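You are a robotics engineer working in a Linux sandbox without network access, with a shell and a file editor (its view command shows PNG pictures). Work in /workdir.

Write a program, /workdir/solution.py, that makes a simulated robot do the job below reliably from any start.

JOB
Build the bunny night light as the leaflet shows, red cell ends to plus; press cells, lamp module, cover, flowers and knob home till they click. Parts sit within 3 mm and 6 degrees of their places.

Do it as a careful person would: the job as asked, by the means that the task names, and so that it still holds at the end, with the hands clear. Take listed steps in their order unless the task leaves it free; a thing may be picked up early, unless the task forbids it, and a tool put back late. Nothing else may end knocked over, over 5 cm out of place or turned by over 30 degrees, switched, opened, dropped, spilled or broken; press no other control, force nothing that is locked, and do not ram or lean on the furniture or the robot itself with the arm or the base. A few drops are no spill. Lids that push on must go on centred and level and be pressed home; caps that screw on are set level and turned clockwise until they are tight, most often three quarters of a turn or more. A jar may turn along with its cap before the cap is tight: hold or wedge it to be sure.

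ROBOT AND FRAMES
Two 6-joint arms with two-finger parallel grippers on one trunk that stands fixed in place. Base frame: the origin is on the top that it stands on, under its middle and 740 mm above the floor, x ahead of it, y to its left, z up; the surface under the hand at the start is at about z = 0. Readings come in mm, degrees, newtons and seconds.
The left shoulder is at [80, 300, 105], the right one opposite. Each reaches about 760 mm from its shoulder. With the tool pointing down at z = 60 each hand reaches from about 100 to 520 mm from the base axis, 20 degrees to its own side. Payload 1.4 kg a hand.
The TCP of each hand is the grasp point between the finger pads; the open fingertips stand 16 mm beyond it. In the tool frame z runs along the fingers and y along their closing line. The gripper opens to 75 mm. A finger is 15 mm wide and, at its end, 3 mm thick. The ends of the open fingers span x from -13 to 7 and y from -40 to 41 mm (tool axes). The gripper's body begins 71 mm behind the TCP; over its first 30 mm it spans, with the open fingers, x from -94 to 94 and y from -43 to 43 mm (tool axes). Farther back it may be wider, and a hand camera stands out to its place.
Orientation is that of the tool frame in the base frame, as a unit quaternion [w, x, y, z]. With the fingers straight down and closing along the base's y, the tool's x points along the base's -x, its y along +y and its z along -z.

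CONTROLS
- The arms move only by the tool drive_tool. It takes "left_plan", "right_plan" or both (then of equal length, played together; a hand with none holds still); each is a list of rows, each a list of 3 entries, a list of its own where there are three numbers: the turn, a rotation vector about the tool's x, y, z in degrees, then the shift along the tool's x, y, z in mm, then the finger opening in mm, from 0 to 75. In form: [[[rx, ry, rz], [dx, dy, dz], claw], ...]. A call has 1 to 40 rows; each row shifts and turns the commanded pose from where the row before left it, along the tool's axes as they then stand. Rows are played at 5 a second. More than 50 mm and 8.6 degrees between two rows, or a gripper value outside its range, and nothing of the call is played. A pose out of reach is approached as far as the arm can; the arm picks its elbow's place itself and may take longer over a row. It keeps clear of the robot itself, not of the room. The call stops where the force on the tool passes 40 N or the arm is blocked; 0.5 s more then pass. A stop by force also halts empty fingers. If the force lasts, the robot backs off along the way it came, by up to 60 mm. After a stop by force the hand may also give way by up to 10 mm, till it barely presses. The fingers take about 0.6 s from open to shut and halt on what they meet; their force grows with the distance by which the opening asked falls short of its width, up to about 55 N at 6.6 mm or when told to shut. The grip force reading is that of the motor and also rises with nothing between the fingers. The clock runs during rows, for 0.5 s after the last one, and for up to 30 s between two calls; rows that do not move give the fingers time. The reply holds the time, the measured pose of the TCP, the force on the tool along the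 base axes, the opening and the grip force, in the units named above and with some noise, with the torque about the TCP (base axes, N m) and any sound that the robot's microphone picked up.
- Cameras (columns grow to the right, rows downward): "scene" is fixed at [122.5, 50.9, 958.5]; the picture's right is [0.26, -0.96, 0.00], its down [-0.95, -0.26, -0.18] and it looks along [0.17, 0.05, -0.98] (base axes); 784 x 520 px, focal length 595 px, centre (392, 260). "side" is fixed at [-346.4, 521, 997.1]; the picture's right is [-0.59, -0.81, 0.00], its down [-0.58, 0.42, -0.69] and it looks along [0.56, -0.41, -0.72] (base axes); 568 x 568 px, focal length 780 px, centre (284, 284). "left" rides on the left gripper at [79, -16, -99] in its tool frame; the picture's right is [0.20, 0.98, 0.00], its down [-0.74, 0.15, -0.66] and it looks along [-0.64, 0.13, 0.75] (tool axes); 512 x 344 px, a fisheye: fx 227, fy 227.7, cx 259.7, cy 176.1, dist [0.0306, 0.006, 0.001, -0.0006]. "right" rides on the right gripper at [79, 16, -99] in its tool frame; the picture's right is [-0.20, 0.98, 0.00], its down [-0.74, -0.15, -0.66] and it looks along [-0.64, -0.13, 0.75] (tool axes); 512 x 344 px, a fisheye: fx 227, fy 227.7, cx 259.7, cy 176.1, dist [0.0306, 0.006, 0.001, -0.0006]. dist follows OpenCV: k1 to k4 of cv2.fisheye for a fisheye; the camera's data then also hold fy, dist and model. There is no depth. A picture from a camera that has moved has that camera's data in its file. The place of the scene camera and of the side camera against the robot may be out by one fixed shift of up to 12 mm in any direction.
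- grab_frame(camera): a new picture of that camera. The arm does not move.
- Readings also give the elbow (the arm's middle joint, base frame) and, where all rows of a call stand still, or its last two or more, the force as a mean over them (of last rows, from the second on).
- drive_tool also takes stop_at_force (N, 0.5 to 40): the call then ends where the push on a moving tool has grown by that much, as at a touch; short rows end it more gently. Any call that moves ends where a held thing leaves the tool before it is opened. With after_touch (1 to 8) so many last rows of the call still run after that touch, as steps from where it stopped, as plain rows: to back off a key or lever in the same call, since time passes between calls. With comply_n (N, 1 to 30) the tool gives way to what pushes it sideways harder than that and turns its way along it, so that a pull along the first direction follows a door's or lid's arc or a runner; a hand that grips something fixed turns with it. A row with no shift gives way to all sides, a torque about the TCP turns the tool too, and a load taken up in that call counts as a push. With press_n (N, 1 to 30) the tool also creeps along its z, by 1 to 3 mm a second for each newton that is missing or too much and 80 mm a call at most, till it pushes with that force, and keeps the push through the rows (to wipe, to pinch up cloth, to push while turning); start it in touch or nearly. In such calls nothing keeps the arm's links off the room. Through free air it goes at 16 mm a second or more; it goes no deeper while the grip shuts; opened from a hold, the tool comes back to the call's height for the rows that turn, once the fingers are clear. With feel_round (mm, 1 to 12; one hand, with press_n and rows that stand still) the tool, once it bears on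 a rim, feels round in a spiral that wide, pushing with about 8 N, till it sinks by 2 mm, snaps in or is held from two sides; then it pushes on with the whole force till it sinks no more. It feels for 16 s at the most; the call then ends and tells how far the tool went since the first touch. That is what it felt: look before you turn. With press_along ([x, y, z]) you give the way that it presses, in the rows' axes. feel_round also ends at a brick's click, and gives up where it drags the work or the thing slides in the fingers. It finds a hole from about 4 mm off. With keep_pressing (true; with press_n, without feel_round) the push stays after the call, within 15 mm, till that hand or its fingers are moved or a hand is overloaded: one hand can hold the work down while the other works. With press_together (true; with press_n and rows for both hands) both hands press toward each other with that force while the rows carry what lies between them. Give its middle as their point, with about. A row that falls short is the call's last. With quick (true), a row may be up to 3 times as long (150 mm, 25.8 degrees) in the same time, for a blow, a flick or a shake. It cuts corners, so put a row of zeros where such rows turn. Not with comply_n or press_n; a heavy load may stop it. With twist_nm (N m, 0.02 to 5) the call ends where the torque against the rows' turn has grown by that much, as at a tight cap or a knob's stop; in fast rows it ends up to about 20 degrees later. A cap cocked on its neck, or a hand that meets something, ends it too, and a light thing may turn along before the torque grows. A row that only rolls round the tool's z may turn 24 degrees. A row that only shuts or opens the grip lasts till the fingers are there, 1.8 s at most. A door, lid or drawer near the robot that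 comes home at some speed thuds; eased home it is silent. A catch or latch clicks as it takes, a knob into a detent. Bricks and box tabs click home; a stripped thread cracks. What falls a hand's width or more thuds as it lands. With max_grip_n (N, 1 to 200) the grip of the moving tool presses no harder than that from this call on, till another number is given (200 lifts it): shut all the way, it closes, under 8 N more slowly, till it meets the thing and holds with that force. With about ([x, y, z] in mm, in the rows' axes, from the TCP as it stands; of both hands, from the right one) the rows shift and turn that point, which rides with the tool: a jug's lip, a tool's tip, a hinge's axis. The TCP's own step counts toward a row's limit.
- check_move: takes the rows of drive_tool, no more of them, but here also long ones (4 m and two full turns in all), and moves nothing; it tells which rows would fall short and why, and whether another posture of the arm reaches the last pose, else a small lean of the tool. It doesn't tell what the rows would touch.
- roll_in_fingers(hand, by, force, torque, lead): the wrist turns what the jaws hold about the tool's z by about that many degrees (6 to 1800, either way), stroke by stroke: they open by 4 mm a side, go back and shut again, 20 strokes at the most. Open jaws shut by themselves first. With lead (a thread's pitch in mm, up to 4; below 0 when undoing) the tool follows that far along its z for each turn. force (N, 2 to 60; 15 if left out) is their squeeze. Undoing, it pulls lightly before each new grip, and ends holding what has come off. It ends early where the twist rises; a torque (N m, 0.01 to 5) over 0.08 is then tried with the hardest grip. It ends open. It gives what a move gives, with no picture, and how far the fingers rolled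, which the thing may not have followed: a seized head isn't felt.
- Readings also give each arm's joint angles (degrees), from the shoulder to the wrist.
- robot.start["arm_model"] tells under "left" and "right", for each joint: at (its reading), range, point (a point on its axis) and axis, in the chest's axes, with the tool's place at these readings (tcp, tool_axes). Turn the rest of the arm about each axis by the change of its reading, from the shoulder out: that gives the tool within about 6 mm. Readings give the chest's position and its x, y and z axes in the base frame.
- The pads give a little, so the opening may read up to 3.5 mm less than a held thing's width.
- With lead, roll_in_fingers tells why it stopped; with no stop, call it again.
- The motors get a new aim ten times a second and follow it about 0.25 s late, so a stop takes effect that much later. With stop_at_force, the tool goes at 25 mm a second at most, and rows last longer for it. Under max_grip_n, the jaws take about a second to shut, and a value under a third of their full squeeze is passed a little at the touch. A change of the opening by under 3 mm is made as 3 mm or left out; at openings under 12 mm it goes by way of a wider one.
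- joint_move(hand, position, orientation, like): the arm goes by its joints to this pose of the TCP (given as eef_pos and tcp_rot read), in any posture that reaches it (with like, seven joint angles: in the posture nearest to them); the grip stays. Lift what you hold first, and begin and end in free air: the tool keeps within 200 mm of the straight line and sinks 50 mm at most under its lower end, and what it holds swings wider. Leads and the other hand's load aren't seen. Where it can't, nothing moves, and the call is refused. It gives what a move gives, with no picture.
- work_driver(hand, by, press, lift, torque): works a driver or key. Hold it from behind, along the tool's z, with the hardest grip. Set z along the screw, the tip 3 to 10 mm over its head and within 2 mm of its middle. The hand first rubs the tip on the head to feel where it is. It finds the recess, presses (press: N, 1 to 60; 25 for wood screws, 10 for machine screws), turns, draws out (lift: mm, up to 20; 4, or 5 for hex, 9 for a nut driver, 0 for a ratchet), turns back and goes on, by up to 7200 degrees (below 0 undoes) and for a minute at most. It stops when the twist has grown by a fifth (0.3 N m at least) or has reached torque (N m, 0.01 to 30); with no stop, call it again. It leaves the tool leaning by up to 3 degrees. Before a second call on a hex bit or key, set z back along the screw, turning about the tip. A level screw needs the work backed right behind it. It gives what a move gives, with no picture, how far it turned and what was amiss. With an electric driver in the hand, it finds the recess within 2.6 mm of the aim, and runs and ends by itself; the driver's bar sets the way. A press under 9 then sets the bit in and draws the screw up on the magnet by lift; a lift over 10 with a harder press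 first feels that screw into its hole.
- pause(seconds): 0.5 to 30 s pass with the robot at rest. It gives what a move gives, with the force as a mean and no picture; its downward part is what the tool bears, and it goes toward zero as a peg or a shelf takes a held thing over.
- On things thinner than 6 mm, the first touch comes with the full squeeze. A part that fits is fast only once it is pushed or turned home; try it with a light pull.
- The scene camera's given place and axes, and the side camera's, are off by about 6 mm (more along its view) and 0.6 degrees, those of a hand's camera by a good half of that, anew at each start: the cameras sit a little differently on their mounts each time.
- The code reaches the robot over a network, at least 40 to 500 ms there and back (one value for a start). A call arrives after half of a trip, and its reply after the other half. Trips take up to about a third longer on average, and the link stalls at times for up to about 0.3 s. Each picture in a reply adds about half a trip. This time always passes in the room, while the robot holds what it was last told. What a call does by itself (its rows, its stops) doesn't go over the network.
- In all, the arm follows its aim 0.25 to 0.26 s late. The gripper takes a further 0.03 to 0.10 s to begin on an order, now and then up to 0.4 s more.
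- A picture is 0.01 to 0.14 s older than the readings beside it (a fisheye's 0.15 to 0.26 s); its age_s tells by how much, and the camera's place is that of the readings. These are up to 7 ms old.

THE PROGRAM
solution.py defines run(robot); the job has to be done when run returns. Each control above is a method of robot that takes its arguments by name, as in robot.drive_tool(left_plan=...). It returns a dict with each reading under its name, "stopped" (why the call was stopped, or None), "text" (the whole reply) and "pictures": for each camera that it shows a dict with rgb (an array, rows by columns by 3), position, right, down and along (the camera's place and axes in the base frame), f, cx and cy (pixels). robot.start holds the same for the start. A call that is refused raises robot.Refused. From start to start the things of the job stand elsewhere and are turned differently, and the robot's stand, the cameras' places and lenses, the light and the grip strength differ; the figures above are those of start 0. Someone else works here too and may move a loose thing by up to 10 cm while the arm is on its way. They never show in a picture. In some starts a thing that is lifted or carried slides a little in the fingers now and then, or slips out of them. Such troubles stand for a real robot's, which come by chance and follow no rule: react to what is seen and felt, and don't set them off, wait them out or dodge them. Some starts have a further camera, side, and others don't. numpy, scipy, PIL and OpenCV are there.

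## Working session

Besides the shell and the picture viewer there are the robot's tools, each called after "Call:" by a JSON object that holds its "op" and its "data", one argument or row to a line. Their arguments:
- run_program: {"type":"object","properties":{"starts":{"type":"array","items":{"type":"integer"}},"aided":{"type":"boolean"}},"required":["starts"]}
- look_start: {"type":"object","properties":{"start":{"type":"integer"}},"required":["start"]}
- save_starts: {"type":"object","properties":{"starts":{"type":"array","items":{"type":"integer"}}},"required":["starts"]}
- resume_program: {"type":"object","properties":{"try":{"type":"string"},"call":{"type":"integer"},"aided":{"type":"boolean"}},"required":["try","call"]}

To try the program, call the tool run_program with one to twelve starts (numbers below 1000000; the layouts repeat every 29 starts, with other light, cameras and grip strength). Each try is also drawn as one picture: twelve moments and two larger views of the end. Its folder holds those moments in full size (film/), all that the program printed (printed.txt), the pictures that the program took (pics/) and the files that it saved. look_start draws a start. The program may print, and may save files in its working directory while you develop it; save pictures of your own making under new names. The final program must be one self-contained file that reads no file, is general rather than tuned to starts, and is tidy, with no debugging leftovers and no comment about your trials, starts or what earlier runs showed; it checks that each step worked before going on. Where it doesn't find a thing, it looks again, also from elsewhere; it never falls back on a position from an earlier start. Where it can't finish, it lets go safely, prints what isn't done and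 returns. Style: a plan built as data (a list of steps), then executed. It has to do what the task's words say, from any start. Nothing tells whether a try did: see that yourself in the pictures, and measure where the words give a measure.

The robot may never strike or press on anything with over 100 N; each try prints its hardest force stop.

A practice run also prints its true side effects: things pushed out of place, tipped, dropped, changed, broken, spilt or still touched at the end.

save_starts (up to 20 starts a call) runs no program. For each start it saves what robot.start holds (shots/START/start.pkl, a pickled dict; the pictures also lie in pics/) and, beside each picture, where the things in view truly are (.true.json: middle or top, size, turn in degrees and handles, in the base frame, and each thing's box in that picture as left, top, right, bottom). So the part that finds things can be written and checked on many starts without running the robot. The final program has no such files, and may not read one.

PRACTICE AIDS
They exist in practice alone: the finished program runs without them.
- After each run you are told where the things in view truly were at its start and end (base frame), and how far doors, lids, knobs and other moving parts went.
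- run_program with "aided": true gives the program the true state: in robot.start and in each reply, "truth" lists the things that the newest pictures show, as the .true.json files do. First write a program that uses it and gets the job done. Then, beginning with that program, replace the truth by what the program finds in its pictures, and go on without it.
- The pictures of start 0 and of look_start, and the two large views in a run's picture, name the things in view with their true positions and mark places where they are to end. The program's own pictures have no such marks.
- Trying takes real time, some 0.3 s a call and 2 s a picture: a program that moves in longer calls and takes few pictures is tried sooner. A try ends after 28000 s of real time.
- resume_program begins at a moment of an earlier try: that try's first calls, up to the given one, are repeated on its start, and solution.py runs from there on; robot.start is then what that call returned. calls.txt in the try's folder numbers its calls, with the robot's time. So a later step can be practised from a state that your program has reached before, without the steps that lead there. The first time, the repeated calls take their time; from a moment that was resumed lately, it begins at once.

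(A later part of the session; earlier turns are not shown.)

```bash
cd /workdir && ls && wc -l src/* && cat mk.sh && cat src/a_geom.py src/b_models.py
```

```text
__pycache__
dev
mk.sh
pics
runs
shots
solution.py
src
start0
  203 src/a_geom.py
  150 src/b_models.py
  283 src/c_vision.py
   81 src/d_chain.py
  194 src/e_arm.py
  332 src/f_bench.py
  144 src/g_ways.py
  299 src/h_skills.py
   36 src/i_plan.py
 1722 total
#!/bin/sh
cd /workdir; cat src/*.py "$@" > solution.py; python -m py_compile solution.py
import copy
import functools
import itertools
from dataclasses import dataclass

import cv2
import numpy as np
from scipy.spatial import ConvexHull

# ----------------------------------------------------------------------------
# Geometry. Poses are 4x4 matrices; lengths are in mm, angles in degrees.
# ----------------------------------------------------------------------------

UP = np.array([0.0, 0.0, 1.0])


def norm(v):
    return float(np.linalg.norm(v))


def unit(v):
    v = np.asarray(v, float)
    return v / np.maximum(np.linalg.norm(v, axis=-1, keepdims=True), 1e-12)


def wrap(angle, period=360.0):
    return (angle + period / 2) % period - period / 2


def rot(vector):
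    """The rotation matrix of a rotation vector."""
    return cv2.Rodrigues(np.radians(np.asarray(vector, float)))[0]


def rotvec(R):
    """The rotation vector of a rotation matrix."""
    v = np.array([R[2, 1] - R[1, 2], R[0, 2] - R[2, 0], R[1, 0] - R[0, 1]]) / 2
    s, c = norm(v), (np.trace(R[:3, :3]) - 1) / 2
    if s < 1e-4 and c < 0:
        return np.degrees(cv2.Rodrigues(np.ascontiguousarray(R[:3, :3]))[0].ravel())
    return np.degrees(v * (np.arctan2(s, c) / s if s > 1e-9 else 1.0))


def pose(p=(0, 0, 0), R=None):
    T = np.eye(4)
    T[:3, 3] = p
    if R is not None:
        T[:3, :3] = R
    return T


def shift(x=0.0, y=0.0, z=0.0):
    return pose((x, y, z))


def turn(x=0.0, y=0.0, z=0.0):
    return pose(R=rot((x, y, z)))


def inv(T):
    return pose(-T[:3, :3].T @ T[:3, 3], T[:3, :3].T)


def apply(T, points):
    if T.ndim > 2:
        return points @ np.swapaxes(T[..., :3, :3], -1, -2) + T[..., None, :3, 3]
    return np.asarray(points, float) @ T[:3, :3].T + T[:3, 3]


def nudge(T, d):
    """T shifted by d[:3] and turned about its own origin by d[3:], both along the base axes."""
    moved = np.array(T, float)
    moved[..., :3, 3] += d[:3]
    moved[..., :3, :3] = rot(d[3:]) @ T[..., :3, :3]
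    return moved


def gap(A, B):
    """The nudge that takes A to B."""
    return np.r_[B[:3, 3] - A[:3, 3], rotvec(B[:3, :3] @ A[:3, :3].T)]


def lever(offset):
    """The matrix that turns a nudge about one point into the same nudge about a point this far from it."""
    matrix = np.eye(6)
    matrix[:3, 3:] = np.radians(np.cross(np.eye(3), offset)).T
    return matrix


def yaw_of(T):
    return float(np.degrees(np.arctan2(T[1, 0] - T[0, 1], T[0, 0] + T[1, 1])))


def tilt_of(T):
    return float(np.degrees(np.arccos(np.clip(T[2, 2], -1, 1))))


def upward(T):
    """The direction nearest to straight up that is square to a pose's y axis."""
    return unit(UP - T[2, 1] * T[:3, 1])


def from_quaternion(q):
    w, v = q[0], np.array(q[1:], float)
    return rot(unit(v) * 2 * np.degrees(np.arctan2(norm(v), w)))


# ----------------------------------------------------------------------------
# Shapes: every thing is a set of coloured convex solids.
# ----------------------------------------------------------------------------

def box(x, y, z):
    return np.array(list(itertools.product(x, y, z)), float)


def lathe(profile, x=0.0, y=0.0, n=24):
    """A solid of revolution about z, from (radius, height) pairs."""
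    a = np.arange(n) * 2 * np.pi / n
    grow = 1 + (np.pi / n) ** 2 / 3
    return np.vstack([np.c_[x + grow * r * np.cos(a), y + grow * r * np.sin(a), np.full(n, z)]
                      for r, z in profile])


def rod(r, z0, z1, x=0.0, y=0.0, n=24):
    return lathe([(r, z0), (r, z1)], x, y, n)


def slab(hx, hy, r, z0, z1):
    """A plate with rounded corners."""
    a = np.radians(np.linspace(0, 90, 6))
    return np.array([(sx * (hx - r + r * np.cos(t)), sy * (hy - r + r * np.sin(t)), z)
                     for sx in (-1, 1) for sy in (-1, 1) for t in a for z in (z0, z1)])


def egg(centre, radii, lean=(0, 0, 0), n=160):
    k = np.arange(n) + 0.5
    z, a = 1 - 2 * k / n, k * np.pi * (3 - 5 ** 0.5)
    ball = np.c_[np.sqrt(1 - z * z) * np.cos(a), np.sqrt(1 - z * z) * np.sin(a), z] * (1 + 2.0 / n)
    return ball * radii @ rot(lean).T + centre


def stroke(a, b, width, z0, z1):
    """A flat bar from a to b."""
    a, b = np.array(a, float), np.array(b, float)
    side = unit([a[1] - b[1], b[0] - a[0]]) * width / 2
    return np.array([(*(p + s * side), z) for p in (a, b) for s in (-1, 1) for z in (z0, z1)])


class Shape:
    """Convex solids, each given as (corner points, colour); a colour of None only hides what is behind."""

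    def __init__(self, solids, plain=False):
        self.plain = plain  # its shading shows no edges
        self.solids, ends, faces, owner = [], [], [], []
        for k, (points, colour) in enumerate(solids):
            hull = ConvexHull(points)
            planes = hull.equations[np.unique(hull.equations.round(4), axis=0, return_index=True)[1]]
            centre = (points.min(0) + points.max(0)) / 2
            self.solids.append((planes, centre, np.linalg.norm(points - centre, axis=1).max(), colour))
            i, j = np.nonzero(hull.neighbors > np.arange(len(hull.simplices))[:, None])
            pair = np.stack([hull.equations[i], hull.equations[hull.neighbors[i, j]]], 1)
            real = (pair[:, 0, :3] * pair[:, 1, :3]).sum(1) < 1 - 1e-7
            ends.append(points[np.c_[hull.simplices[i, (j + 1) % 3], hull.simplices[i, (j + 2) % 3]]][real])
            faces.append(pair[real])
            owner.append(np.full(real.sum(), k))
        self.ends, self.faces, self.owner = np.vstack(ends), np.vstack(faces), np.concatenate(owner)
        self.sharp = (self.faces[:, 0, :3] * self.faces[:, 1, :3]).sum(1) < 0.6
        self.points = np.vstack([points for points, _ in solids])

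    def outline(self, eye, step):
        """Points, tangents and solids of the edges that face the eye, `step` radians apart."""
        front = self.faces[..., :3] @ eye + self.faces[..., 3] > 0
        keep = (front[:, 0] != front[:, 1]) | (front[:, 0] & self.sharp)
        a, b = self.ends[keep, 0], self.ends[keep, 1]
        length = np.linalg.norm(unit(b - eye) - unit(a - eye), axis=1) + 1e-12
        total = np.cumsum(length)
        s = np.arange(step / 2, total[-1], step)
        i = np.searchsorted(total, s)
        return b[i] + (a - b)[i] * ((total[i] - s) / length[i])[:, None], unit(b - a)[i], self.owner[keep][i]

    def cast(self, eye, rays):
        """For each ray: the distance to the first solid that it meets, that solid, and its normal there."""
        depth, which, normal = np.full(len(rays), np.inf), np.full(len(rays), -1), np.zeros((len(rays), 3))
        for k, (planes, centre, radius, _) in enumerate(self.solids):
            along = rays @ (centre - eye)
            near = np.nonzero((norm(centre - eye) ** 2 - along ** 2 < radius ** 2) & (along > -radius))[0]
            if not len(near):
                continue
            slope = rays[near] @ planes[:, :3].T
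            t = -(planes[:, :3] @ eye + planes[:, 3]) / np.where(slope == 0, 1e-12, slope)
            entries = np.where(slope < 0, t, -np.inf)
            face = entries.argmax(1)
            t_in = entries[np.arange(len(near)), face]
            hit = (t_in > 0) & (t_in < np.where(slope < 0, np.inf, t).min(1)) & (t_in < depth[near])
            depth[near[hit]], which[near[hit]], normal[near[hit]] = t_in[hit], k, planes[face[hit], :3]
        return depth, which, normal

    def from_above(self, T, places):
        """With the shape at T: the height of its top over each place (-inf beside it), and the solid there."""
        eye = T[:3, 3] + 1e5 * UP
        rays = unit(np.c_[places.reshape(-1, 2), np.zeros(places.size // 2)] - eye)
        depth, which, _ = self.cast(apply(inv(T), eye), rays @ T[:3, :3])
        return (eye[2] + depth * rays[:, 2]).reshape(places.shape[:-1]), which.reshape(places.shape[:-1])


# ----------------------------------------------------------------------------
# The kit. A thing's origin is the middle of the face that it stands on.
# ----------------------------------------------------------------------------

WHITE, BLACK, STEEL, WOOD = (220, 220, 219), (52, 55, 60), (190, 190, 194), (190, 165, 127)
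RED, BLUE, PINK, GOLD = (205, 62, 58), (75, 105, 145), (220, 141, 172), (222, 190, 100)
GREEN, DARK_GREEN, STALK, SHADOW = (92, 138, 86), (35, 100, 57), (25, 60, 22), (12, 26, 5)

PLATE = 14.0  # the height of the base's plate
DECK = 32.0  # the height of the cover's top
NECK = 45.5  # and of its neck
BOARD = 9.0  # the height of the boards that the parts come on
HOLDERS = (31.0, -31.0)
SHAFT = (48.0, -34.2)
FLOWER_HOLES = ((-52.0, -36.1), (-19.0, -43.2), (14.0, -43.2))


def base_solids():
    solids = []
    for y in HOLDERS:
        wide = (y - 10.4, y + 10.4)
        solids += [(box((-29.8, 29.8), wide, (0, 4)), BLACK), (box((-48.9, -39.9), (y - 1.1, y + 1.1), (0, 0.2)), BLACK)]
        for s in (-1, 1):
            solids.append((box((s * 26.05, s * 29.8), wide, (0, 16)), BLACK))
            solids += [(box((s * 16.2, s * 21.9), (y + t * 7.6, y + t * 10.25), (0, 11)), BLACK) for t in (-1, 1)]
    for x, y in ((44.5, 31.1), (36.9, -46.75)):
        solids += [(box((x - a, x + a), (y - b, y + b), (0, 0.2)), RED) for a, b in ((4.5, 1.1), (1.1, 4.5))]
    solids += [(stroke((-34.15, 0), end, 1.3, 0.5, 0.8), BLACK) for end in ((-30.3, 25), (-30.3, -25), (-12, 0))]
    solids += [(stroke((37.2, 20), (36.2, -18), 1.3, 0.5, 0.8), RED),
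               (box((-12.8, 12.8), (-9.3, 9.3), (0, 9.7)), BLACK),
               (box((-6.7, 6.7), (-6.7, 6.7), (0, 11.6)) + (*SHAFT, 0), BLUE),
               (rod(2.8, 11.6, 44, *SHAFT, n=12), STEEL),
               (slab(75, 60, 16, -PLATE, 0), WHITE)]
    return [(points + (0, 0, PLATE), colour) for points, colour in solids]


def cover_solids():
    holes = [(rod(3.4, DECK, DECK + 0.05, x, y, 16), SHADOW) for x, y in FLOWER_HOLES]
    return holes + [(rod(5.6, DECK, DECK + 0.05, *SHAFT, n=16), SHADOW), (slab(74, 59, 14.4, 0, DECK), GREEN),
                    (rod(19.7, DECK, NECK), GREEN), (rod(13.65, NECK, NECK + 0.05), SHADOW)]


def cell_solids():
    parts = ((6.8, -24.8, 8.9, 24, BLACK), (6.8, 8.9, 23.7, 24, RED), (2.6, 23.7, 25, 12, STEEL))
    return [(rod(r, a, b, n=n)[:, [2, 0, 1]] + (0, 0, 7), colour) for r, a, b, n, colour in parts]


def lamp_solids():
    return [(box((-13, 13), (-9.4, 9.4), (0, 2.4)), DARK_GREEN), (rod(8.1, 2.4, 29.8), WHITE),
            (egg((0, 0, 32.5), (5.0, 5.0, 5.7), n=100), GOLD)]


def flower_solids():
    petals = [(rod(4.2, 12.5, 19.5, 6.9 * np.cos(a), 6.9 * np.sin(a), 12), PINK) for a in np.arange(6) * np.pi / 3]
    return petals + [(rod(7, 12.5, 19.5, n=12), PINK), (lathe([(3.7, 19.5), (2.9, 21.4), (1.1, 22.7)], n=12), GOLD),
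                     (rod(5.6, 0, 1.5, n=16), STALK), (rod(2.5, 1.5, 12.5, n=12), STALK)]


def knob_solids():
    return [(lathe([(10.9, 0), (10.9, 13.4), (9.6, 16.7)]), (210, 188, 150))]


def diffuser_solids():
    return [(lathe([(12.9, 0), (12.9, 31.7), (11.3, 34.5)]), (215, 205, 130))]


def bunny_solids():
    """Its origin is the middle of the hollow in its sole."""
    body = np.vstack([egg((-3.3, 0.1, 13.1), (28.6, 22.2, 25.3), (-4, -27, 13), 200),
                      lathe([(1, 0)]) * (22.2, 18.2, 1) + (-2.7, 0, 0)])
    limbs = (((-26.1, -0.6, 39.4), (19.6, 17.9, 16.3), (0, -14, 4)),  # head
             ((19.9, 3.3, 17.6), (7.9, 8.0, 8.1), (0, 0, 0)),  # tail
             ((-11.2, -2.9, 62.2), (8.6, 6.5, 15.1), (1, -1, 9)),  # ears
             ((-6.5, 5.8, 58.8), (5.2, 8.4, 9.2), (7, 32, -23)),
             ((0.9, 2.2, 61.2), (7.6, 11.6, 2.0), (0, 34, 33)),
             ((-21.1, 13.3, 5.1), (13.2, 8.2, 8.3), (-2, -7, -8)),  # feet
             ((-20.1, -13.8, 4.2), (14.7, 9.2, 8.7), (-15, -2, 14)),
             ((-27.5, 7.1, 18.5), (8.0, 4.4, 4.4), (0, 0, 0)),  # paws
             ((-28.7, -10.0, 17.0), (7.4, 3.4, 5.0), (0, 0, 0)))
    fur = [body] + [egg(*limb, int(8 * max(limb[1]))) for limb in limbs]
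    spots = (((-37.0, 12.5, 43.5), 2.5, (25, 25, 25)), ((-37.2, -13.7, 43.5), 2.5, (25, 25, 25)),
             ((-45.7, -1.1, 38.9), 2.0, (205, 95, 115)))
    return ([(np.maximum(points, (-np.inf, -np.inf, 0)), (200, 200, 200)) for points in fur]
            + [(egg(centre, radius, n=30), colour) for centre, radius, colour in spots])


def finger_solids(opening):
    """Both fingers, in the tool's frame."""
    cuts = ((16, -5, 6, 0, 2.4), (-9.2, -27.5, 5.8, 0.6, 7.2), (-45, -54.4, 5.6, 2.2, 22.2))
    return [(np.vstack([box((far, near), (s * (opening / 2 + inner), s * (opening / 2 + outer)), (z,))
                        for z, far, near, inner, outer in pair]), (34, 34, 34))
            for s in (-1, 1) for pair in zip(cuts, cuts[1:])]


@dataclass
class Pinch:
    """Where a thing can be held."""
    point: tuple  # between the pads
    width: float
    past: float = 5.0  # how far the fingertips go past that point
    sides: tuple = tuple(range(0, 360, 15))  # the turns that the hand may have

    @property
    def opening(self):
        return min(75.0, 1.2 * self.width + 16)

    def hold(self, rise, side, lean):
        """The tool's pose in the thing's frame."""
        return shift(*self.point) @ shift(z=rise) @ turn(z=side) @ turn(y=-lean) @ turn(y=180) @ shift(z=self.past - 16)


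@dataclass(eq=False)
class Kind:
    """What is known of one kind of thing: how it looks, where it is held, and how it goes into its place."""
    name: str
    solids: list
    period: float = 360.0  # it is the same after this turn; 0: it is round
    plain: bool = False  # its shading shows no edges
    enough: float = 0.45  # it is there if this share of its edges is seen
    lying: tuple = ()  # the turns with which it lies when it has fallen over
    pegged: bool = False  # it stands only in a hole
    pinches: tuple = ()  # the best one first
    squeeze: float = 200.0
    clear: float = 0.0  # this far above its place it is free of the night light,
    entry: float = 0.0  # this far above it it meets its seat,
    sunk: float = 2.5  # and under this height it has found its way in
    clicks: bool = True


MAT = Kind("cover board", [(slab(95, 120, 8, 0, BOARD), WOOD)], period=180, enough=0.55)
TRAY = Kind("fittings board", [(slab(100, 110, 8, 0, BOARD), WOOD)], period=180, enough=0.55)
BOARDS = (MAT, TRAY)
LEAFLET = Kind("leaflet", [(apply(shift(y=-76) @ turn(x=60), box((-211, 211), (0, 306), (0, 1))), (190, 190, 190))], plain=True)
BASE = Kind("base", base_solids(), enough=0.55)
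CELL = Kind("cell", cell_solids(), pinches=(Pinch((0, 0, 7), 13.5, 4.5, (0, 180)),), clear=20, entry=8, sunk=7.5)
LAMP = Kind("lamp module", lamp_solids(), period=180, lying=((92.5, 0, 0), (0, 99.5, 0)), pegged=True,
            pinches=(Pinch((0, 0, 20), 15.5, 6),), clear=12, entry=7, sunk=9)
COVER = Kind("cover", cover_solids(), enough=0.55, pinches=(Pinch((0, 0, 39), 39.5),), clear=56, entry=7, sunk=6)
FLOWER = Kind("flower", flower_solids(), period=60, lying=((70, 0, 0),), pegged=True,
              pinches=tuple(Pinch((0, 0, 16), 21, 7, tuple(range(first, 360, 60))) for first in (0, 30)),
              clear=12, entry=7, sunk=8.5)
KNOB = Kind("knob", knob_solids(), period=0, enough=0.38, lying=((90, 0, 0),),
            pinches=(Pinch((0, 0, 10), 21.5),), clear=16, entry=11, sunk=8.6)
DIFFUSER = Kind("diffuser", diffuser_solids(), period=0, plain=True, enough=0.38, lying=((90, 0, 0),),
                pinches=(Pinch((0, 0, 26), 25.5, 6),), squeeze=12, clear=22, entry=13.5, clicks=False)
BUNNY = Kind("bunny", bunny_solids(), plain=True, lying=((98, -12, 0), (-98, -12, 0)),
             pinches=(Pinch((-2, 0.2, 16), 44, 7, (0, 180, 15, -15)), Pinch((-5, 0, 12), 61, 6, (90, -90))),
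             squeeze=15, clear=32, entry=21, clicks=False)
```

```bash
cd /workdir && cat src/e_arm.py src/f_bench.py
```

```text
# ----------------------------------------------------------------------------
# Arms. Poses given to and by an arm are true ones; postures are as the motors read them.
# ----------------------------------------------------------------------------

PADS = (0, 0, 10)  # about where the fingers hold a thing
PALM = box(np.linspace(-94, 8, 6), np.linspace(-62, 62, 7), (-71, -110))


@functools.lru_cache
def finger_points(opening):
    """Points all along the edges of the fingers."""
    ends = Shape(finger_solids(opening)).ends
    return np.unique(np.linspace(ends[:, 0], ends[:, 1], 9).reshape(-1, 3).round(1), axis=0)


class Setback(Exception):
    """A step did not work out this time."""


class Offsets:
    """Six numbers by which readings are off."""

    def __init__(self, belief, spread):
        self.value = np.zeros(6)
        belief.loosen(self, spread)

    def correct(self, d):
        self.value = self.value + d


class Arm:
    SLACK = np.array([0.3, 0.85, -0.65, 0.5, 0.4, 0.4])  # degrees by which friction lets each joint lag
    SHAKE = np.outer([1.6, -1.45, 1.3, -1.15, 1.0, -0.85, 0.7, -0.5, 0.0], SLACK)  # a dying shake
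    STIFFNESS = np.array([1.4, 1.4, 1.4, 0.175, 0.175, 0.175])  # N m for each degree of lag
    DRIFT = np.array([0.8, 0.8, 1.3, 0.25, 0.25, 0.2])  # the part of the tool's error that changes with the posture

    def __init__(self, robot, side, belief):
        self.robot, self.side, self.belief = robot, side, belief
        self.chain = Chain(robot.start, side)
        self.offsets = Offsets(belief, [0.4, 0.45, 0.3, 3.0, 1.8, 2.6])
        self.sag, self.drift = Offsets(belief, [1.5, 1.5, 1.2, 0.3, 0.35, 0.3]), Offsets(belief, self.DRIFT)
        self.sag.correct([0, 0, 0, 0, -0.8, 0])
        self.start_slopes = self.chain.forward(self.chain.home)[1] * np.c_[[1, 1, 1, 0, 0, 0]]
        self.q, self.clicks = self.chain.home, 0
        self.load, self.grip = None, None  # the thing that it holds, and that thing's pose in the tool's frame
        self.note(robot.start)
        self.aim, self.opening = self.read, 75.0
        self.mount, self.calibrated = inv(self.read) @ View(robot.start["pictures"][side]).T, False
        lens = box((-15, 15), (-15, 15), (-15, 15)) + self.mount[:3, 3] - 10 * self.mount[:3, 2]
        self.palm = np.vstack([PALM, lens, lens - (35, 0, 5)])  # with the camera and its stalk

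    def hear(self, reply):
        self.clicks += any(sound in reply["text"] for sound in ("snap", "click"))

    def note(self, reply):
        """Take in the readings of a reply."""
        before = self.q
        self.read = pose(reply[self.side + "_eef_pos"], from_quaternion(reply[self.side + "_tcp_rot"]))
        self.q = self.chain.nearest(self.read, np.array(reply[self.side + "_joint angles"])[JOINTS], -5)
        self.width = reply[self.side + "_opening"]
        self.hear(reply)
        keep = np.exp(-(np.abs(self.q - before).max() + 0.3) / 40)
        self.drift.value = self.drift.value * keep
        self.belief.loosen(self.drift, self.DRIFT * np.sqrt(1 - keep ** 2), keep)

    @property
    def bias(self):
        """The tool's error beside the joints' offsets; the readings are zeroed in the starting posture."""
        return self.sag.value + self.drift.value - self.start_slopes @ self.offsets.value

    def pose_at(self, q):
        return nudge(self.chain.forward(q + self.offsets.value)[0], self.bias)

    @property
    def T(self):
        return self.pose_at(self.q)

    def exact(self, T, near=None):
        """The postures for these tool poses, whatever the joints' ranges."""
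        near = self.chain.roughly(T) if near is None else near
        return self.chain.inverse(nudge(T, -self.bias), near + self.offsets.value) - self.offsets.value

    def posture(self, T, near=None):
        """The posture that brings the tool to T, or as near to it as the joints allow."""
        q = self.exact(T, near)
        if self.chain.margin(q) < 3:
            q = self.chain.roughly(T) if near is None else near
            for _ in range(3):
                q = self.chain.nearest(nudge(self.chain.forward(q)[0], gap(self.pose_at(q), T)), q)
        return q

    def hull(self):
        """Rough solids of the whole arm."""
        T, joints, _ = self.chain.frames(self.q)
        cube = box((-42, 42), (-42, 42), (-42, 42))
        ends = [joints[0] * (1, 1, 0), *joints[1:4], apply(T, (0, 0, -110))]
        return [np.vstack([a + cube, b + cube]) for a, b in zip(ends, ends[1:])] + [
            apply(T, points) for points in (box((-94, 100), (-65, 65), (-70, -130)), box((-50, 6), (-60, 60), (16, -70)))]

    def view(self, picture=None):
        """A picture of the hand camera, with the fingers screened off."""
        if picture is None:
            reply = self.robot.grab_frame(camera=self.side)
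            self.hear(reply)
            picture = reply["pictures"][self.side]
        if not self.calibrated and not self.load:
            self.find_fingers(picture)
        view = View(picture)
        view.T = view.prior = self.T @ self.mount
        hand = [points for points, _ in finger_solids(self.width)] + [box((-70, 6), (-65, 65), (-45, -100))]
        view.screens = [(Shape([(points, None) for points in hand]), inv(self.mount))]
        T, J = self.chain.forward(self.q + self.offsets.value)
        to_lens = lever(T[:3, :3] @ self.mount[:3, 3])
        view.terms = {self.offsets: to_lens @ (J - self.start_slopes), self.sag: to_lens, self.drift: to_lens}
        self.belief.loosen(self.drift, [0.2, 0.2, 0.2, 0.08, 0.08, 0.08])
        return view

    def find_fingers(self, picture):
        """Work out from the empty fingers in a picture how the camera sits on the hand."""
        view, fingers = View(picture), Body(Shape(finger_solids(self.width), plain=True), DOWN)
        view.T = view.prior = DOWN @ self.mount
        axes = np.kron(np.eye(2), view.T[:3, :3])
        spread = axes @ np.diag([2.0, 2.0, 6.0, 0.35, 0.35, 0.35]) ** 2 @ axes.T
        view.T = nudge(view.T, -likeliest([Edges(view, fingers, [fingers])], spread, view.T[:3, 3], 5000))
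        fit(view, [fingers], [fingers], [view], spread, (4, 4, 3, 2, 2, 1.5, 1.5))
        if fingers.seen > 0.62:
            self.mount, self.calibrated = inv(DOWN) @ view.T, True

    def drive(self, poses, **options):
        """Command these poses as the motors read them; raises a Setback where that is cut short or the load is lost."""
        moves = [inv(a) @ b for a, b in zip([self.aim] + poses, poses)]
        rows = [[rotvec(D).tolist(), D[:3, 3].tolist(), float(self.opening)] for D in moves]
        reply = self.robot.drive_tool(**{self.side + "_plan": rows}, **options)
        self.note(reply)
        self.aim = self.read if reply["stopped"] or "out of reach" in reply["text"] else poses[-1]
        if self.load and not self.opening and ("left the tool" in reply["text"] or self.width < 5):
            name, self.load = self.load.name, None
            raise Setback("the %s slipped out of the fingers" % name)
        if self.aim is self.read:
            raise Setback("the %s arm fell short (%s)" % (self.side, reply["stopped"] or "out of reach"))

    def play(self, postures, step=40.0):
        """Command these postures, one after another, in rows of at most `step` mm."""
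        poses, last = [self.aim], self.chain.nearest(self.aim, self.q, -5)
        for q in postures:
            for count in itertools.count(int(np.abs(q - last).max() / 12) + 1):
                way = self.chain.forward(np.linspace(last, q, count + 1))[0]
                if all(norm(d[:3]) < step and norm(d[3:]) < 8 for d in map(gap, way, way[1:])):
                    break
            poses, last = poses + list(way[1:]), q
        for k in range(1, len(poses), 40):
            self.drive(poses[k:k + 40])

    def fingers(self, opening, **options):
        self.opening = opening
        self.drive([self.aim] * 2, **options)

    def line(self, T, step=12.0):
        """Postures along the straight way from the tool's present pose to T."""
        start, way = self.T, [self.q]
        d = gap(start, T)
        n = int(max(norm(d[:3]) / step, norm(d[3:]) / 5)) + 1
        for k in range(n):
            way.append(self.posture(nudge(start, d * (k + 1) / n), way[-1]))
        return way[1:]

    def trembling(self, postures):
        """The same way with a tremble on it, which keeps friction from pulling the tool aside."""
        return [q + (-1) ** k * 1.1 * self.SLACK for k, q in enumerate(postures)]

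    def settle(self, T, within, tries=3, way=None, free=True):
        """Come to rest at T: a dying shake leaves each joint in the middle of its slack.

        Only where the tool is sure to be free does the miss that remains tell how the arm sags."""
        way = way or self.line(T)
        q = self.posture(T, way[-1])
        for _ in range(tries):
            self.play(way + list(q + self.SHAKE))
            way, self.aim = [], nudge(self.aim, 0.5 * free * gap(self.aim, self.read))
            if not free or norm(gap(self.pose_at(q), self.T)[:3] * (1, 1, 0.4)) < within:
                break

    def pushing(self, T, force):
        """The posture to command so that the soft joints, with the tool held at T, push down with this force."""
        q = self.posture(T, self.q)
        J = self.chain.forward(q + self.offsets.value)[1]
        return q - np.degrees(J[2]) * force / 1000 / self.STIFFNESS

    def outer(self):
        """Points all round the hand and its load, in the tool's frame."""
        points = [self.palm, finger_points(75.0)]
        return np.vstack(points + [apply(self.grip, self.load.shape.points)] if self.load else points)


# ----------------------------------------------------------------------------
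# Finding things: their look from above is swept over the picture of the table.
# ----------------------------------------------------------------------------

AREA = np.array([[-60.0, -560.0], [720.0, 560.0]])  # the corners of the part of the table that matters


class Thing(Body):
    def __init__(self, kind):
        super().__init__(None, np.eye(4))
        self.kind, self.name, self.solids = kind, kind.name, []
        self.add(kind.solids, np.eye(4))
        self.deck = {MAT: BOARD, TRAY: BOARD, BASE: PLATE}.get(kind, 0.0)  # the height at which others can stand on it
        self.parts = []  # (thing, pose in this one's frame) of what has been fitted to it
        self.astray = False  # it has left the place where it was first seen
        self.berth = None  # where it stood last, in the frame of the fittings board

    def add(self, solids, T):
        """Make these solids, at the pose T in its own frame, a part of the thing."""
        self.solids = self.solids + [(apply(T, points), colour) for points, colour in solids]
        self.shape = Shape(self.solids, self.kind.plain)
        self.outer = self.shape.points[ConvexHull(self.shape.points).vertices]
        self.middle = (self.outer.min(0) + self.outer.max(0)) / 2
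        self.radius = np.linalg.norm(self.outer - self.middle, axis=1).max()

    @property
    def sighted(self):
        return self.edges >= 12 and self.seen > self.kind.enough

    @property
    def hidden(self):
        return self.edges < max(15, self.radius)

    @property
    def top(self):
        return apply(self.T, self.outer)[:, 2].max()

    def rests(self):
        """The poses in which it may be on level ground, about the origin."""
        yield np.eye(4)
        for vector in self.kind.lying:
            T = turn(*vector)
            yield shift(*-apply(T, self.middle)[:2], -apply(T, self.outer)[:, 2].min()) @ T

    def off(self, T):
        """How far, on average, the thing's outer points are from where they would be at the pose T."""
        if not self.kind.period:
            T = T @ turn(z=yaw_of(inv(T) @ self.T))
        return float(np.linalg.norm(apply(T, self.outer) - apply(self.T, self.outer), axis=1).mean())

    def covers(self, places, margin=0.0):
        """Whether these places lie under the thing."""
        sides = ConvexHull(apply(self.T, self.outer)[:, :2]).equations
        return (places[..., :2] @ sides[:, :2].T + sides[:, 2]).max(-1) < margin


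def disc(cells):
    return cv2.getStructuringElement(cv2.MORPH_ELLIPSE, (2 * cells + 1,) * 2)


def grown(mask, cells):
    return cv2.dilate(mask.astype(np.uint8), disc(cells)) > 0


def grain(image):
    """How strongly an image changes at each place, and twice the direction in which it does, as a complex number."""
    slope = np.gradient(np.atleast_3d(image), axis=0) + 1j * np.gradient(np.atleast_3d(image), axis=1)
    return (slope ** 2).sum(-1)


def guesses(view, thing, rest, level, others, count):
    """The poses, each `rest` turned and shifted, that best show the thing's colours and outline among the others."""
    radius = np.linalg.norm(apply(rest, thing.outer)[:, :2], axis=1).max()
    cell = float(np.clip(radius / 13, 1.5, 4))
    n = int(radius / cell) + 6
    heights, which = thing.shape.from_above(rest, np.dstack(np.mgrid[-n:n + 1, -n:n + 1] * cell))
    grid = np.dstack(np.mgrid[60:AREA[1, 0]:cell, AREA[0, 1]:AREA[1, 1]:cell])
    tones = cv2.GaussianBlur(view.tones, (0, 0), max(0.3, 0.3 * cell * view.f[0] / view.T[2, 3]))
    explained = np.zeros(tones.shape[:2], np.uint8)
    for other in others:
        for pixel in Edges(view, other, others).pixels():
            cv2.circle(explained, pixel.round().astype(int).tolist(), 4, 1, -1)

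    def at_height_of(mask):
        pixels = view.project(np.dstack([grid, np.full(grid.shape[:2], level + np.median(heights[mask]))]))
        shown = view.shows(pixels) & (sample(view.screened, pixels / 4)[..., 0] < 0.5)
        return sample(tones, pixels), shown, sample(explained, pixels, cv2.INTER_NEAREST)[..., 0] == 0

    def swept(image, kernel, yaw):
        kernel = cv2.warpAffine(np.float32(kernel), cv2.getRotationMatrix2D((n, n), yaw, 1), kernel.shape)
        return cv2.filter2D(np.float32(image), -1, kernel, borderType=cv2.BORDER_CONSTANT)

    layers = []
    for colour in sorted({solid[3] for solid in thing.shape.solids}):
        mask = np.isin(which, [k for k, solid in enumerate(thing.shape.solids) if solid[3] == colour])
        if mask.sum() >= 6:
            seen, shown, _ = at_height_of(mask)
            around = grown(mask, 4) & ~grown(mask, 1)
            like = np.exp(-3 * unlike(seen, tone(np.array(colour, float)))) * shown
            layers.append((like, mask / mask.sum() - 0.5 * around / around.sum(), mask.sum() ** 0.25))
    seen, shown, new = at_height_of(grown(which < 0, 1) & (which >= 0))
    edges, rim = grain(seen) * shown * new, grain(cv2.GaussianBlur(np.float32(which >= 0), (0, 0), 0.8))
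    edges, rim = edges / (np.abs(edges) + 0.04 ** 2), rim / np.abs(rim).sum()

    period = thing.kind.period if tilt_of(rest) < 1 else 360
    yaws = np.linspace(0, period, int(period * np.radians(radius / cell) / 3) + 1, endpoint=False)
    scores = []
    for yaw in yaws:
        turned = rim * np.exp(2j * np.radians(yaw))
        outline = swept(edges.real, turned.real, yaw) + swept(edges.imag, turned.imag, yaw)
        colours = sum(w * np.log(np.maximum(swept(like, kernel, yaw), 0) + 0.03) for like, kernel, w in layers)
        scores.append(np.exp(colours / sum(w for _, _, w in layers)) * (np.maximum(outline, 0) + 0.1))
    scores, found = np.array(scores), []
    for other in others:
        if thing.astray and other.deck:
            sights = view.project(np.dstack([grid, np.full(grid.shape[:2], level + apply(rest, thing.middle)[2])]))
            for part, seat in other.parts:
                if part.kind is thing.kind:
                    middle = apply(other.T @ seat, part.middle)
                    scores *= np.linalg.norm(view.on_level(sights, middle[2]) - middle, axis=-1) > 12
        elif (other.kind in BOARDS) == (thing.kind in BOARDS):
            scores *= ~other.covers(grid, 4)
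    for _ in range(count):
        k, i, j = np.unravel_index(scores.argmax(), scores.shape)
        found.append((shift(*grid[i, j], level) @ turn(z=yaws[k]) @ rest, scores[k, i, j]))
        alike = np.abs(wrap(yaws - yaws[k], period or 360)) < 40
        scores[alike] *= np.linalg.norm(grid - grid[i, j], axis=-1) > 0.7 * radius
    return found


# ----------------------------------------------------------------------------
# The bench: where everything stands, kept up to date from the pictures.
# ----------------------------------------------------------------------------

SAME = np.eye(6)
FLAT = np.array([3.0, 3.0, 0.15, 0.1, 0.1, 7.0])  # the doubt about a thing that has been spotted on level ground
VAGUE = np.array([40.0, 40.0, 0.15, 0.1, 0.1, 4.0])  # about a tall one
LYING = np.array([3.0, 3.0, 0.8, 4.0, 4.0, 8.0])  # about one that has fallen over
ASKEW = np.array([4.0, 4.0, 3.0, 8.0, 8.0, 8.0])  # and about one that may lean
SLIDES = (([0.5, 0.2, 0.4, 0.3, 0.5, 0.5], 1.25),  # how a load may have moved between the pads, and how likely that is
          ([2.0, 0.3, 4.0, 0.5, 3.0, 1.5], 1.0),
          ([4.0, 0.5, 5.0, 2.0, 14.0, 3.0], 0.85))


class Bench:
    def __init__(self, robot):
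        self.robot, self.belief, self.standing = robot, Belief(), []
        self.arms = {side: Arm(robot, side, self.belief) for side in ("left", "right")}
        self.cameras = {name: Offsets(self.belief, [9, 9, 10, 0.5, 0.5, 0.5])
                        for name in ("scene", "side") if name in robot.start["pictures"]}
        for side, arm in self.arms.items():
            arm.find_fingers(robot.start["pictures"][side])

    def stand(self, thing, T, spread):
        """From now on the thing stands at T, give or take this spread."""
        thing.T = T
        self.belief.loosen(thing, spread, keep=0)
        if thing not in self.standing:
            self.standing.append(thing)

    def all(self, kind):
        return [thing for thing in self.standing if thing.kind is kind]

    def levels(self, places):
        """The height of the table, board or base at each place."""
        decks = [thing.deck * thing.covers(places) for thing in self.standing if thing.deck]
        return np.max(decks + [np.zeros(places.shape[:-1])], 0)

    def overview(self, camera):
        """Take a picture with a fixed camera, and update that camera and the things in view from it."""
        view = View(self.robot.grab_frame(camera=camera)["pictures"][camera])
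        view.T = view.prior = nudge(view.T, self.cameras[camera].value)
        view.screens = [(Shape([(points, None) for points in arm.hull()]), inv(view.T)) for arm in self.arms.values()]
        view.terms = {self.cameras[camera]: SAME}
        self.register(view)
        return view

    def look(self, arm):
        """Take a picture with the hand's camera, and update the arm, its grip and the things in view from it."""
        view = arm.view()
        if arm.load:
            self.check_grip(arm, view)
            view.screens.append((Shape([(points, None) for points, _ in arm.load.solids]), inv(arm.mount) @ arm.grip))
        self.register(view)
        return view

    def check_grip(self, arm, view):
        """See whether the load has slid or turned between the pads."""
        part, axes, outcomes = arm.load, np.kron(np.eye(2), arm.T[:3, :3]), []
        part.prior = arm.T @ arm.grip
        from_pads = lever(part.prior[:3, 3] - apply(arm.T, PADS)) @ axes
        for spread, favour in SLIDES:
            spread, part.T = from_pads @ np.diag(spread) ** 2 @ from_pads.T, part.prior
            edges = Edges(view, part, [part], view.spacing)
            if len(edges.points) >= 12:
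                part.T = nudge(part.T, likeliest([edges], spread, part.T[:3, 3], 1000))
                fit(view, [part], [part], [part], spread, (2, 1.5, 1.5))
                if part.sighted:
                    outcomes.append((part.merit * favour, part.T))
        if outcomes:
            part.T = max(outcomes, key=lambda outcome: outcome[0])[1]
            if part.off(part.prior) > 1.0:
                arm.grip = inv(arm.T) @ part.T

    def register(self, view):
        """Fit the camera and all that stands in its view to the picture, and learn from that."""
        for thing in self.standing:
            thing.prior, thing.seen, thing.edges = thing.T, 0.0, 0
            self.belief.loosen(thing, [0.1, 0.1, 0.01, 0.003, 0.003, 0.05])
        sets = [Edges(view, thing, self.standing, 2 * view.spacing) for thing in self.standing if thing.kind is not LEAFLET]
        sets = sorted((e for e in sets if len(e.points) >= 6), key=lambda e: -len(e.points))
        if not sets:
            return
        shown, eye = [e.body for e in sets], view.T[:3, 3]
        spread = self.belief.spread(self.belief.link([view.terms] + [{thing: SAME} for thing in shown]))
        relative = np.c_[-SAME, lever(eye - shown[0].T[:3, 3])]
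        doubt = 2 * relative @ spread[:12, :12] @ relative.T + np.diag([1.5, 1.5, 1.0, 0.2, 0.2, 0.2]) ** 2
        view.T = nudge(view.T, -likeliest(sets, doubt, eye, int(np.clip(25 * np.trace(doubt[:3, :3]), 500, 5000))))
        fit(view, self.standing, shown, [view] + shown, spread, (4, 3, 2))
        for thing in shown:
            if not thing.sighted:
                thing.T = thing.prior
        self.learn(view, [thing for thing in shown if thing.sighted])

    def learn(self, view, things):
        """Finish the fit of the camera and these things, and take it into the belief."""
        if not things:
            view.T = view.prior
            return
        link = self.belief.link([view.terms] + [{thing: SAME} for thing in things])
        information = fit(view, self.standing, things, [view] + things, self.belief.spread(link), (2, 1.5))
        change = np.concatenate([gap(x.prior, x.T) for x in [view] + things])
        for thing in things:
            thing.T = thing.prior
        self.belief.learn(link, change, information)
        for x in [view] + self.standing:
            x.prior = x.T

    def footings(self, view, thing, T):
        """The ways in which a thing that was spotted at T may stand there, as (pose, spread, favour)."""
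        if thing.kind in BOARDS + (LEAFLET,):
            return [(T, FLAT if thing.kind in BOARDS else VAGUE, 1.0)]
        middle, ways = apply(T, thing.middle), []
        if tilt_of(T) < 35:
            T = pose(middle) @ turn(z=yaw_of(T)) @ pose(-thing.middle)
        low, sight = apply(T, thing.outer)[:, 2].min(), middle - view.T[:3, 3]
        for level in sorted({0.0} | {other.deck for other in self.standing if other is not thing}):
            there = pose(sight / sight[2] * (level - low)) @ T
            on = self.levels(apply(there, thing.outer)) == level
            if on.any() or (thing.deck and not level):
                ways.append((there, FLAT if tilt_of(T) < 35 else LYING, 1.0))
            if level and on.any() and not on.all() and not thing.deck:
                ways.append((self.propped(thing, there, sight) if tilt_of(T) < 35 else there, ASKEW, 0.97))
        return ways

    def propped(self, thing, T, sight):
        """How a thing that is seen along this line at T stands, with part of its sole on a board."""
        sole = np.linspace(0, thing.outer[thing.outer[:, 2] < 0.5], 12).reshape(-1, 3)
        middle, flat = apply(T, thing.middle), turn(z=yaw_of(T))
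        for _ in range(3):
            ground = apply(T, sole)
            ground[:, 2] = self.levels(ground)
            if not 0 < np.ptp(ground[:, 2]) <= BOARD:
                break
            planes = ConvexHull(np.vstack([ground, ground - UP]), qhull_options="QJ").equations
            planes = planes[planes[:, 2] > 0.05]
            heights = -(planes[:, :2] @ middle[:2] + planes[:, 3]) / planes[:, 2]
            normal = planes[heights.argmin(), :3]
            tilt = min(np.degrees(np.arccos(min(normal[2], 1))), 18)
            middle = middle + sight / sight[2] * (heights.min() + thing.middle[2] - middle[2])
            T = pose(middle, rot(unit(np.cross(UP, normal)) * tilt)) @ flat @ pose(-thing.middle)
        return T

    def reconsider(self, thing, view):
        """Where a thing fits the picture poorly, try the other ways in which it may stand there."""
        if thing.seen < 0.8:
            leaning = [(thing.T, ASKEW, 0.9)] if thing.astray or tilt_of(thing.T) > 1 else []
            self.choose(thing, view, self.footings(view, thing, thing.T) + leaning, 1.15 * thing.merit)
        if thing.kind is BUNNY and thing.seen < (0.8 if norm(thing.T[:3, 3] - view.T[:3, 3]) > 170 else 0.5):
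            middle = apply(thing.T, thing.middle)
            turned = [pose(middle) @ turn(z=angle) @ pose(-middle) @ thing.T for angle in range(20, 360, 20)]
            self.choose(thing, view, [way for T in turned for way in self.footings(view, thing, T)], 1.08 * thing.merit)

    def tryout(self, view, thing, T, spread):
        """Fit the thing, which is about at T, to the picture; gives the pose that the camera has in that fit."""
        bodies = [other for other in self.standing if other is not thing] + [thing]
        joint = np.zeros((12, 12))
        joint[:6, :6] = self.belief.spread(self.belief.link([view.terms]))
        about_middle = lever(T[:3, :3] @ -thing.middle)
        joint[6:, 6:] = about_middle @ np.diag(spread) ** 2 @ about_middle.T
        thing.T, thing.prior, thing.seen, thing.edges = T, T, 0.0, 0
        edges = Edges(view, thing, bodies, view.spacing)
        if len(edges.points) >= 12:
            thing.T = nudge(T, likeliest([edges], joint[6:, 6:], T[:3, 3], 1500))
            fit(view, bodies, [thing], [view, thing], joint, (3, 2, 1.5))
        camera, view.T = view.T, view.prior
        return camera

    def choose(self, thing, view, starts, least=0.0):
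        """Stand the thing where it fits best, from one of these (pose, spread, favour), if that beats the least merit."""
        before, best = (thing.T, thing.seen, thing.edges), None
        for start, spread, favour in starts:
            camera = self.tryout(view, thing, start, spread)
            if thing.sighted and thing.seen > 0.5 and thing.merit * favour > least:
                least, best = thing.merit * favour, (start, spread, thing.T, camera)
        thing.T, thing.seen, thing.edges = before
        if best:
            start, spread, T, view.T = best
            self.stand(thing, start, spread * (8, 8, 1, 1, 1, 2))
            thing.prior, thing.T = start, T
            if thing.kind is not LEAFLET:
                self.learn(view, [thing])
            view.T = view.prior
        return best is not None

    def find(self, thing, view):
        """Search the whole picture for the thing, and stand it where it is; tells whether it was there."""
        rests = thing.rests() if thing.astray or thing.kind is BUNNY else [np.eye(4)]
        others = [other for other in self.standing if other is not thing]
        level = 0 if thing.kind in BOARDS + (LEAFLET,) else BOARD / 2
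        spotted = sorted((g for rest in rests for g in guesses(view, thing, rest, level, others, 4)), key=lambda g: -g[1])
        starts = [[], []]
        for T, score in spotted[:5]:
            if score > 0.02:
                ways = self.footings(view, thing, T)
                starts[int(score < 0.6 * spotted[0][1])] += [(T, spread, favour * score ** 0.3) for T, spread, favour in ways]
        found = any(self.choose(thing, view, some) for some in starts)
        if found and thing.kind is BUNNY:
            self.reconsider(thing, view)
        return found
```

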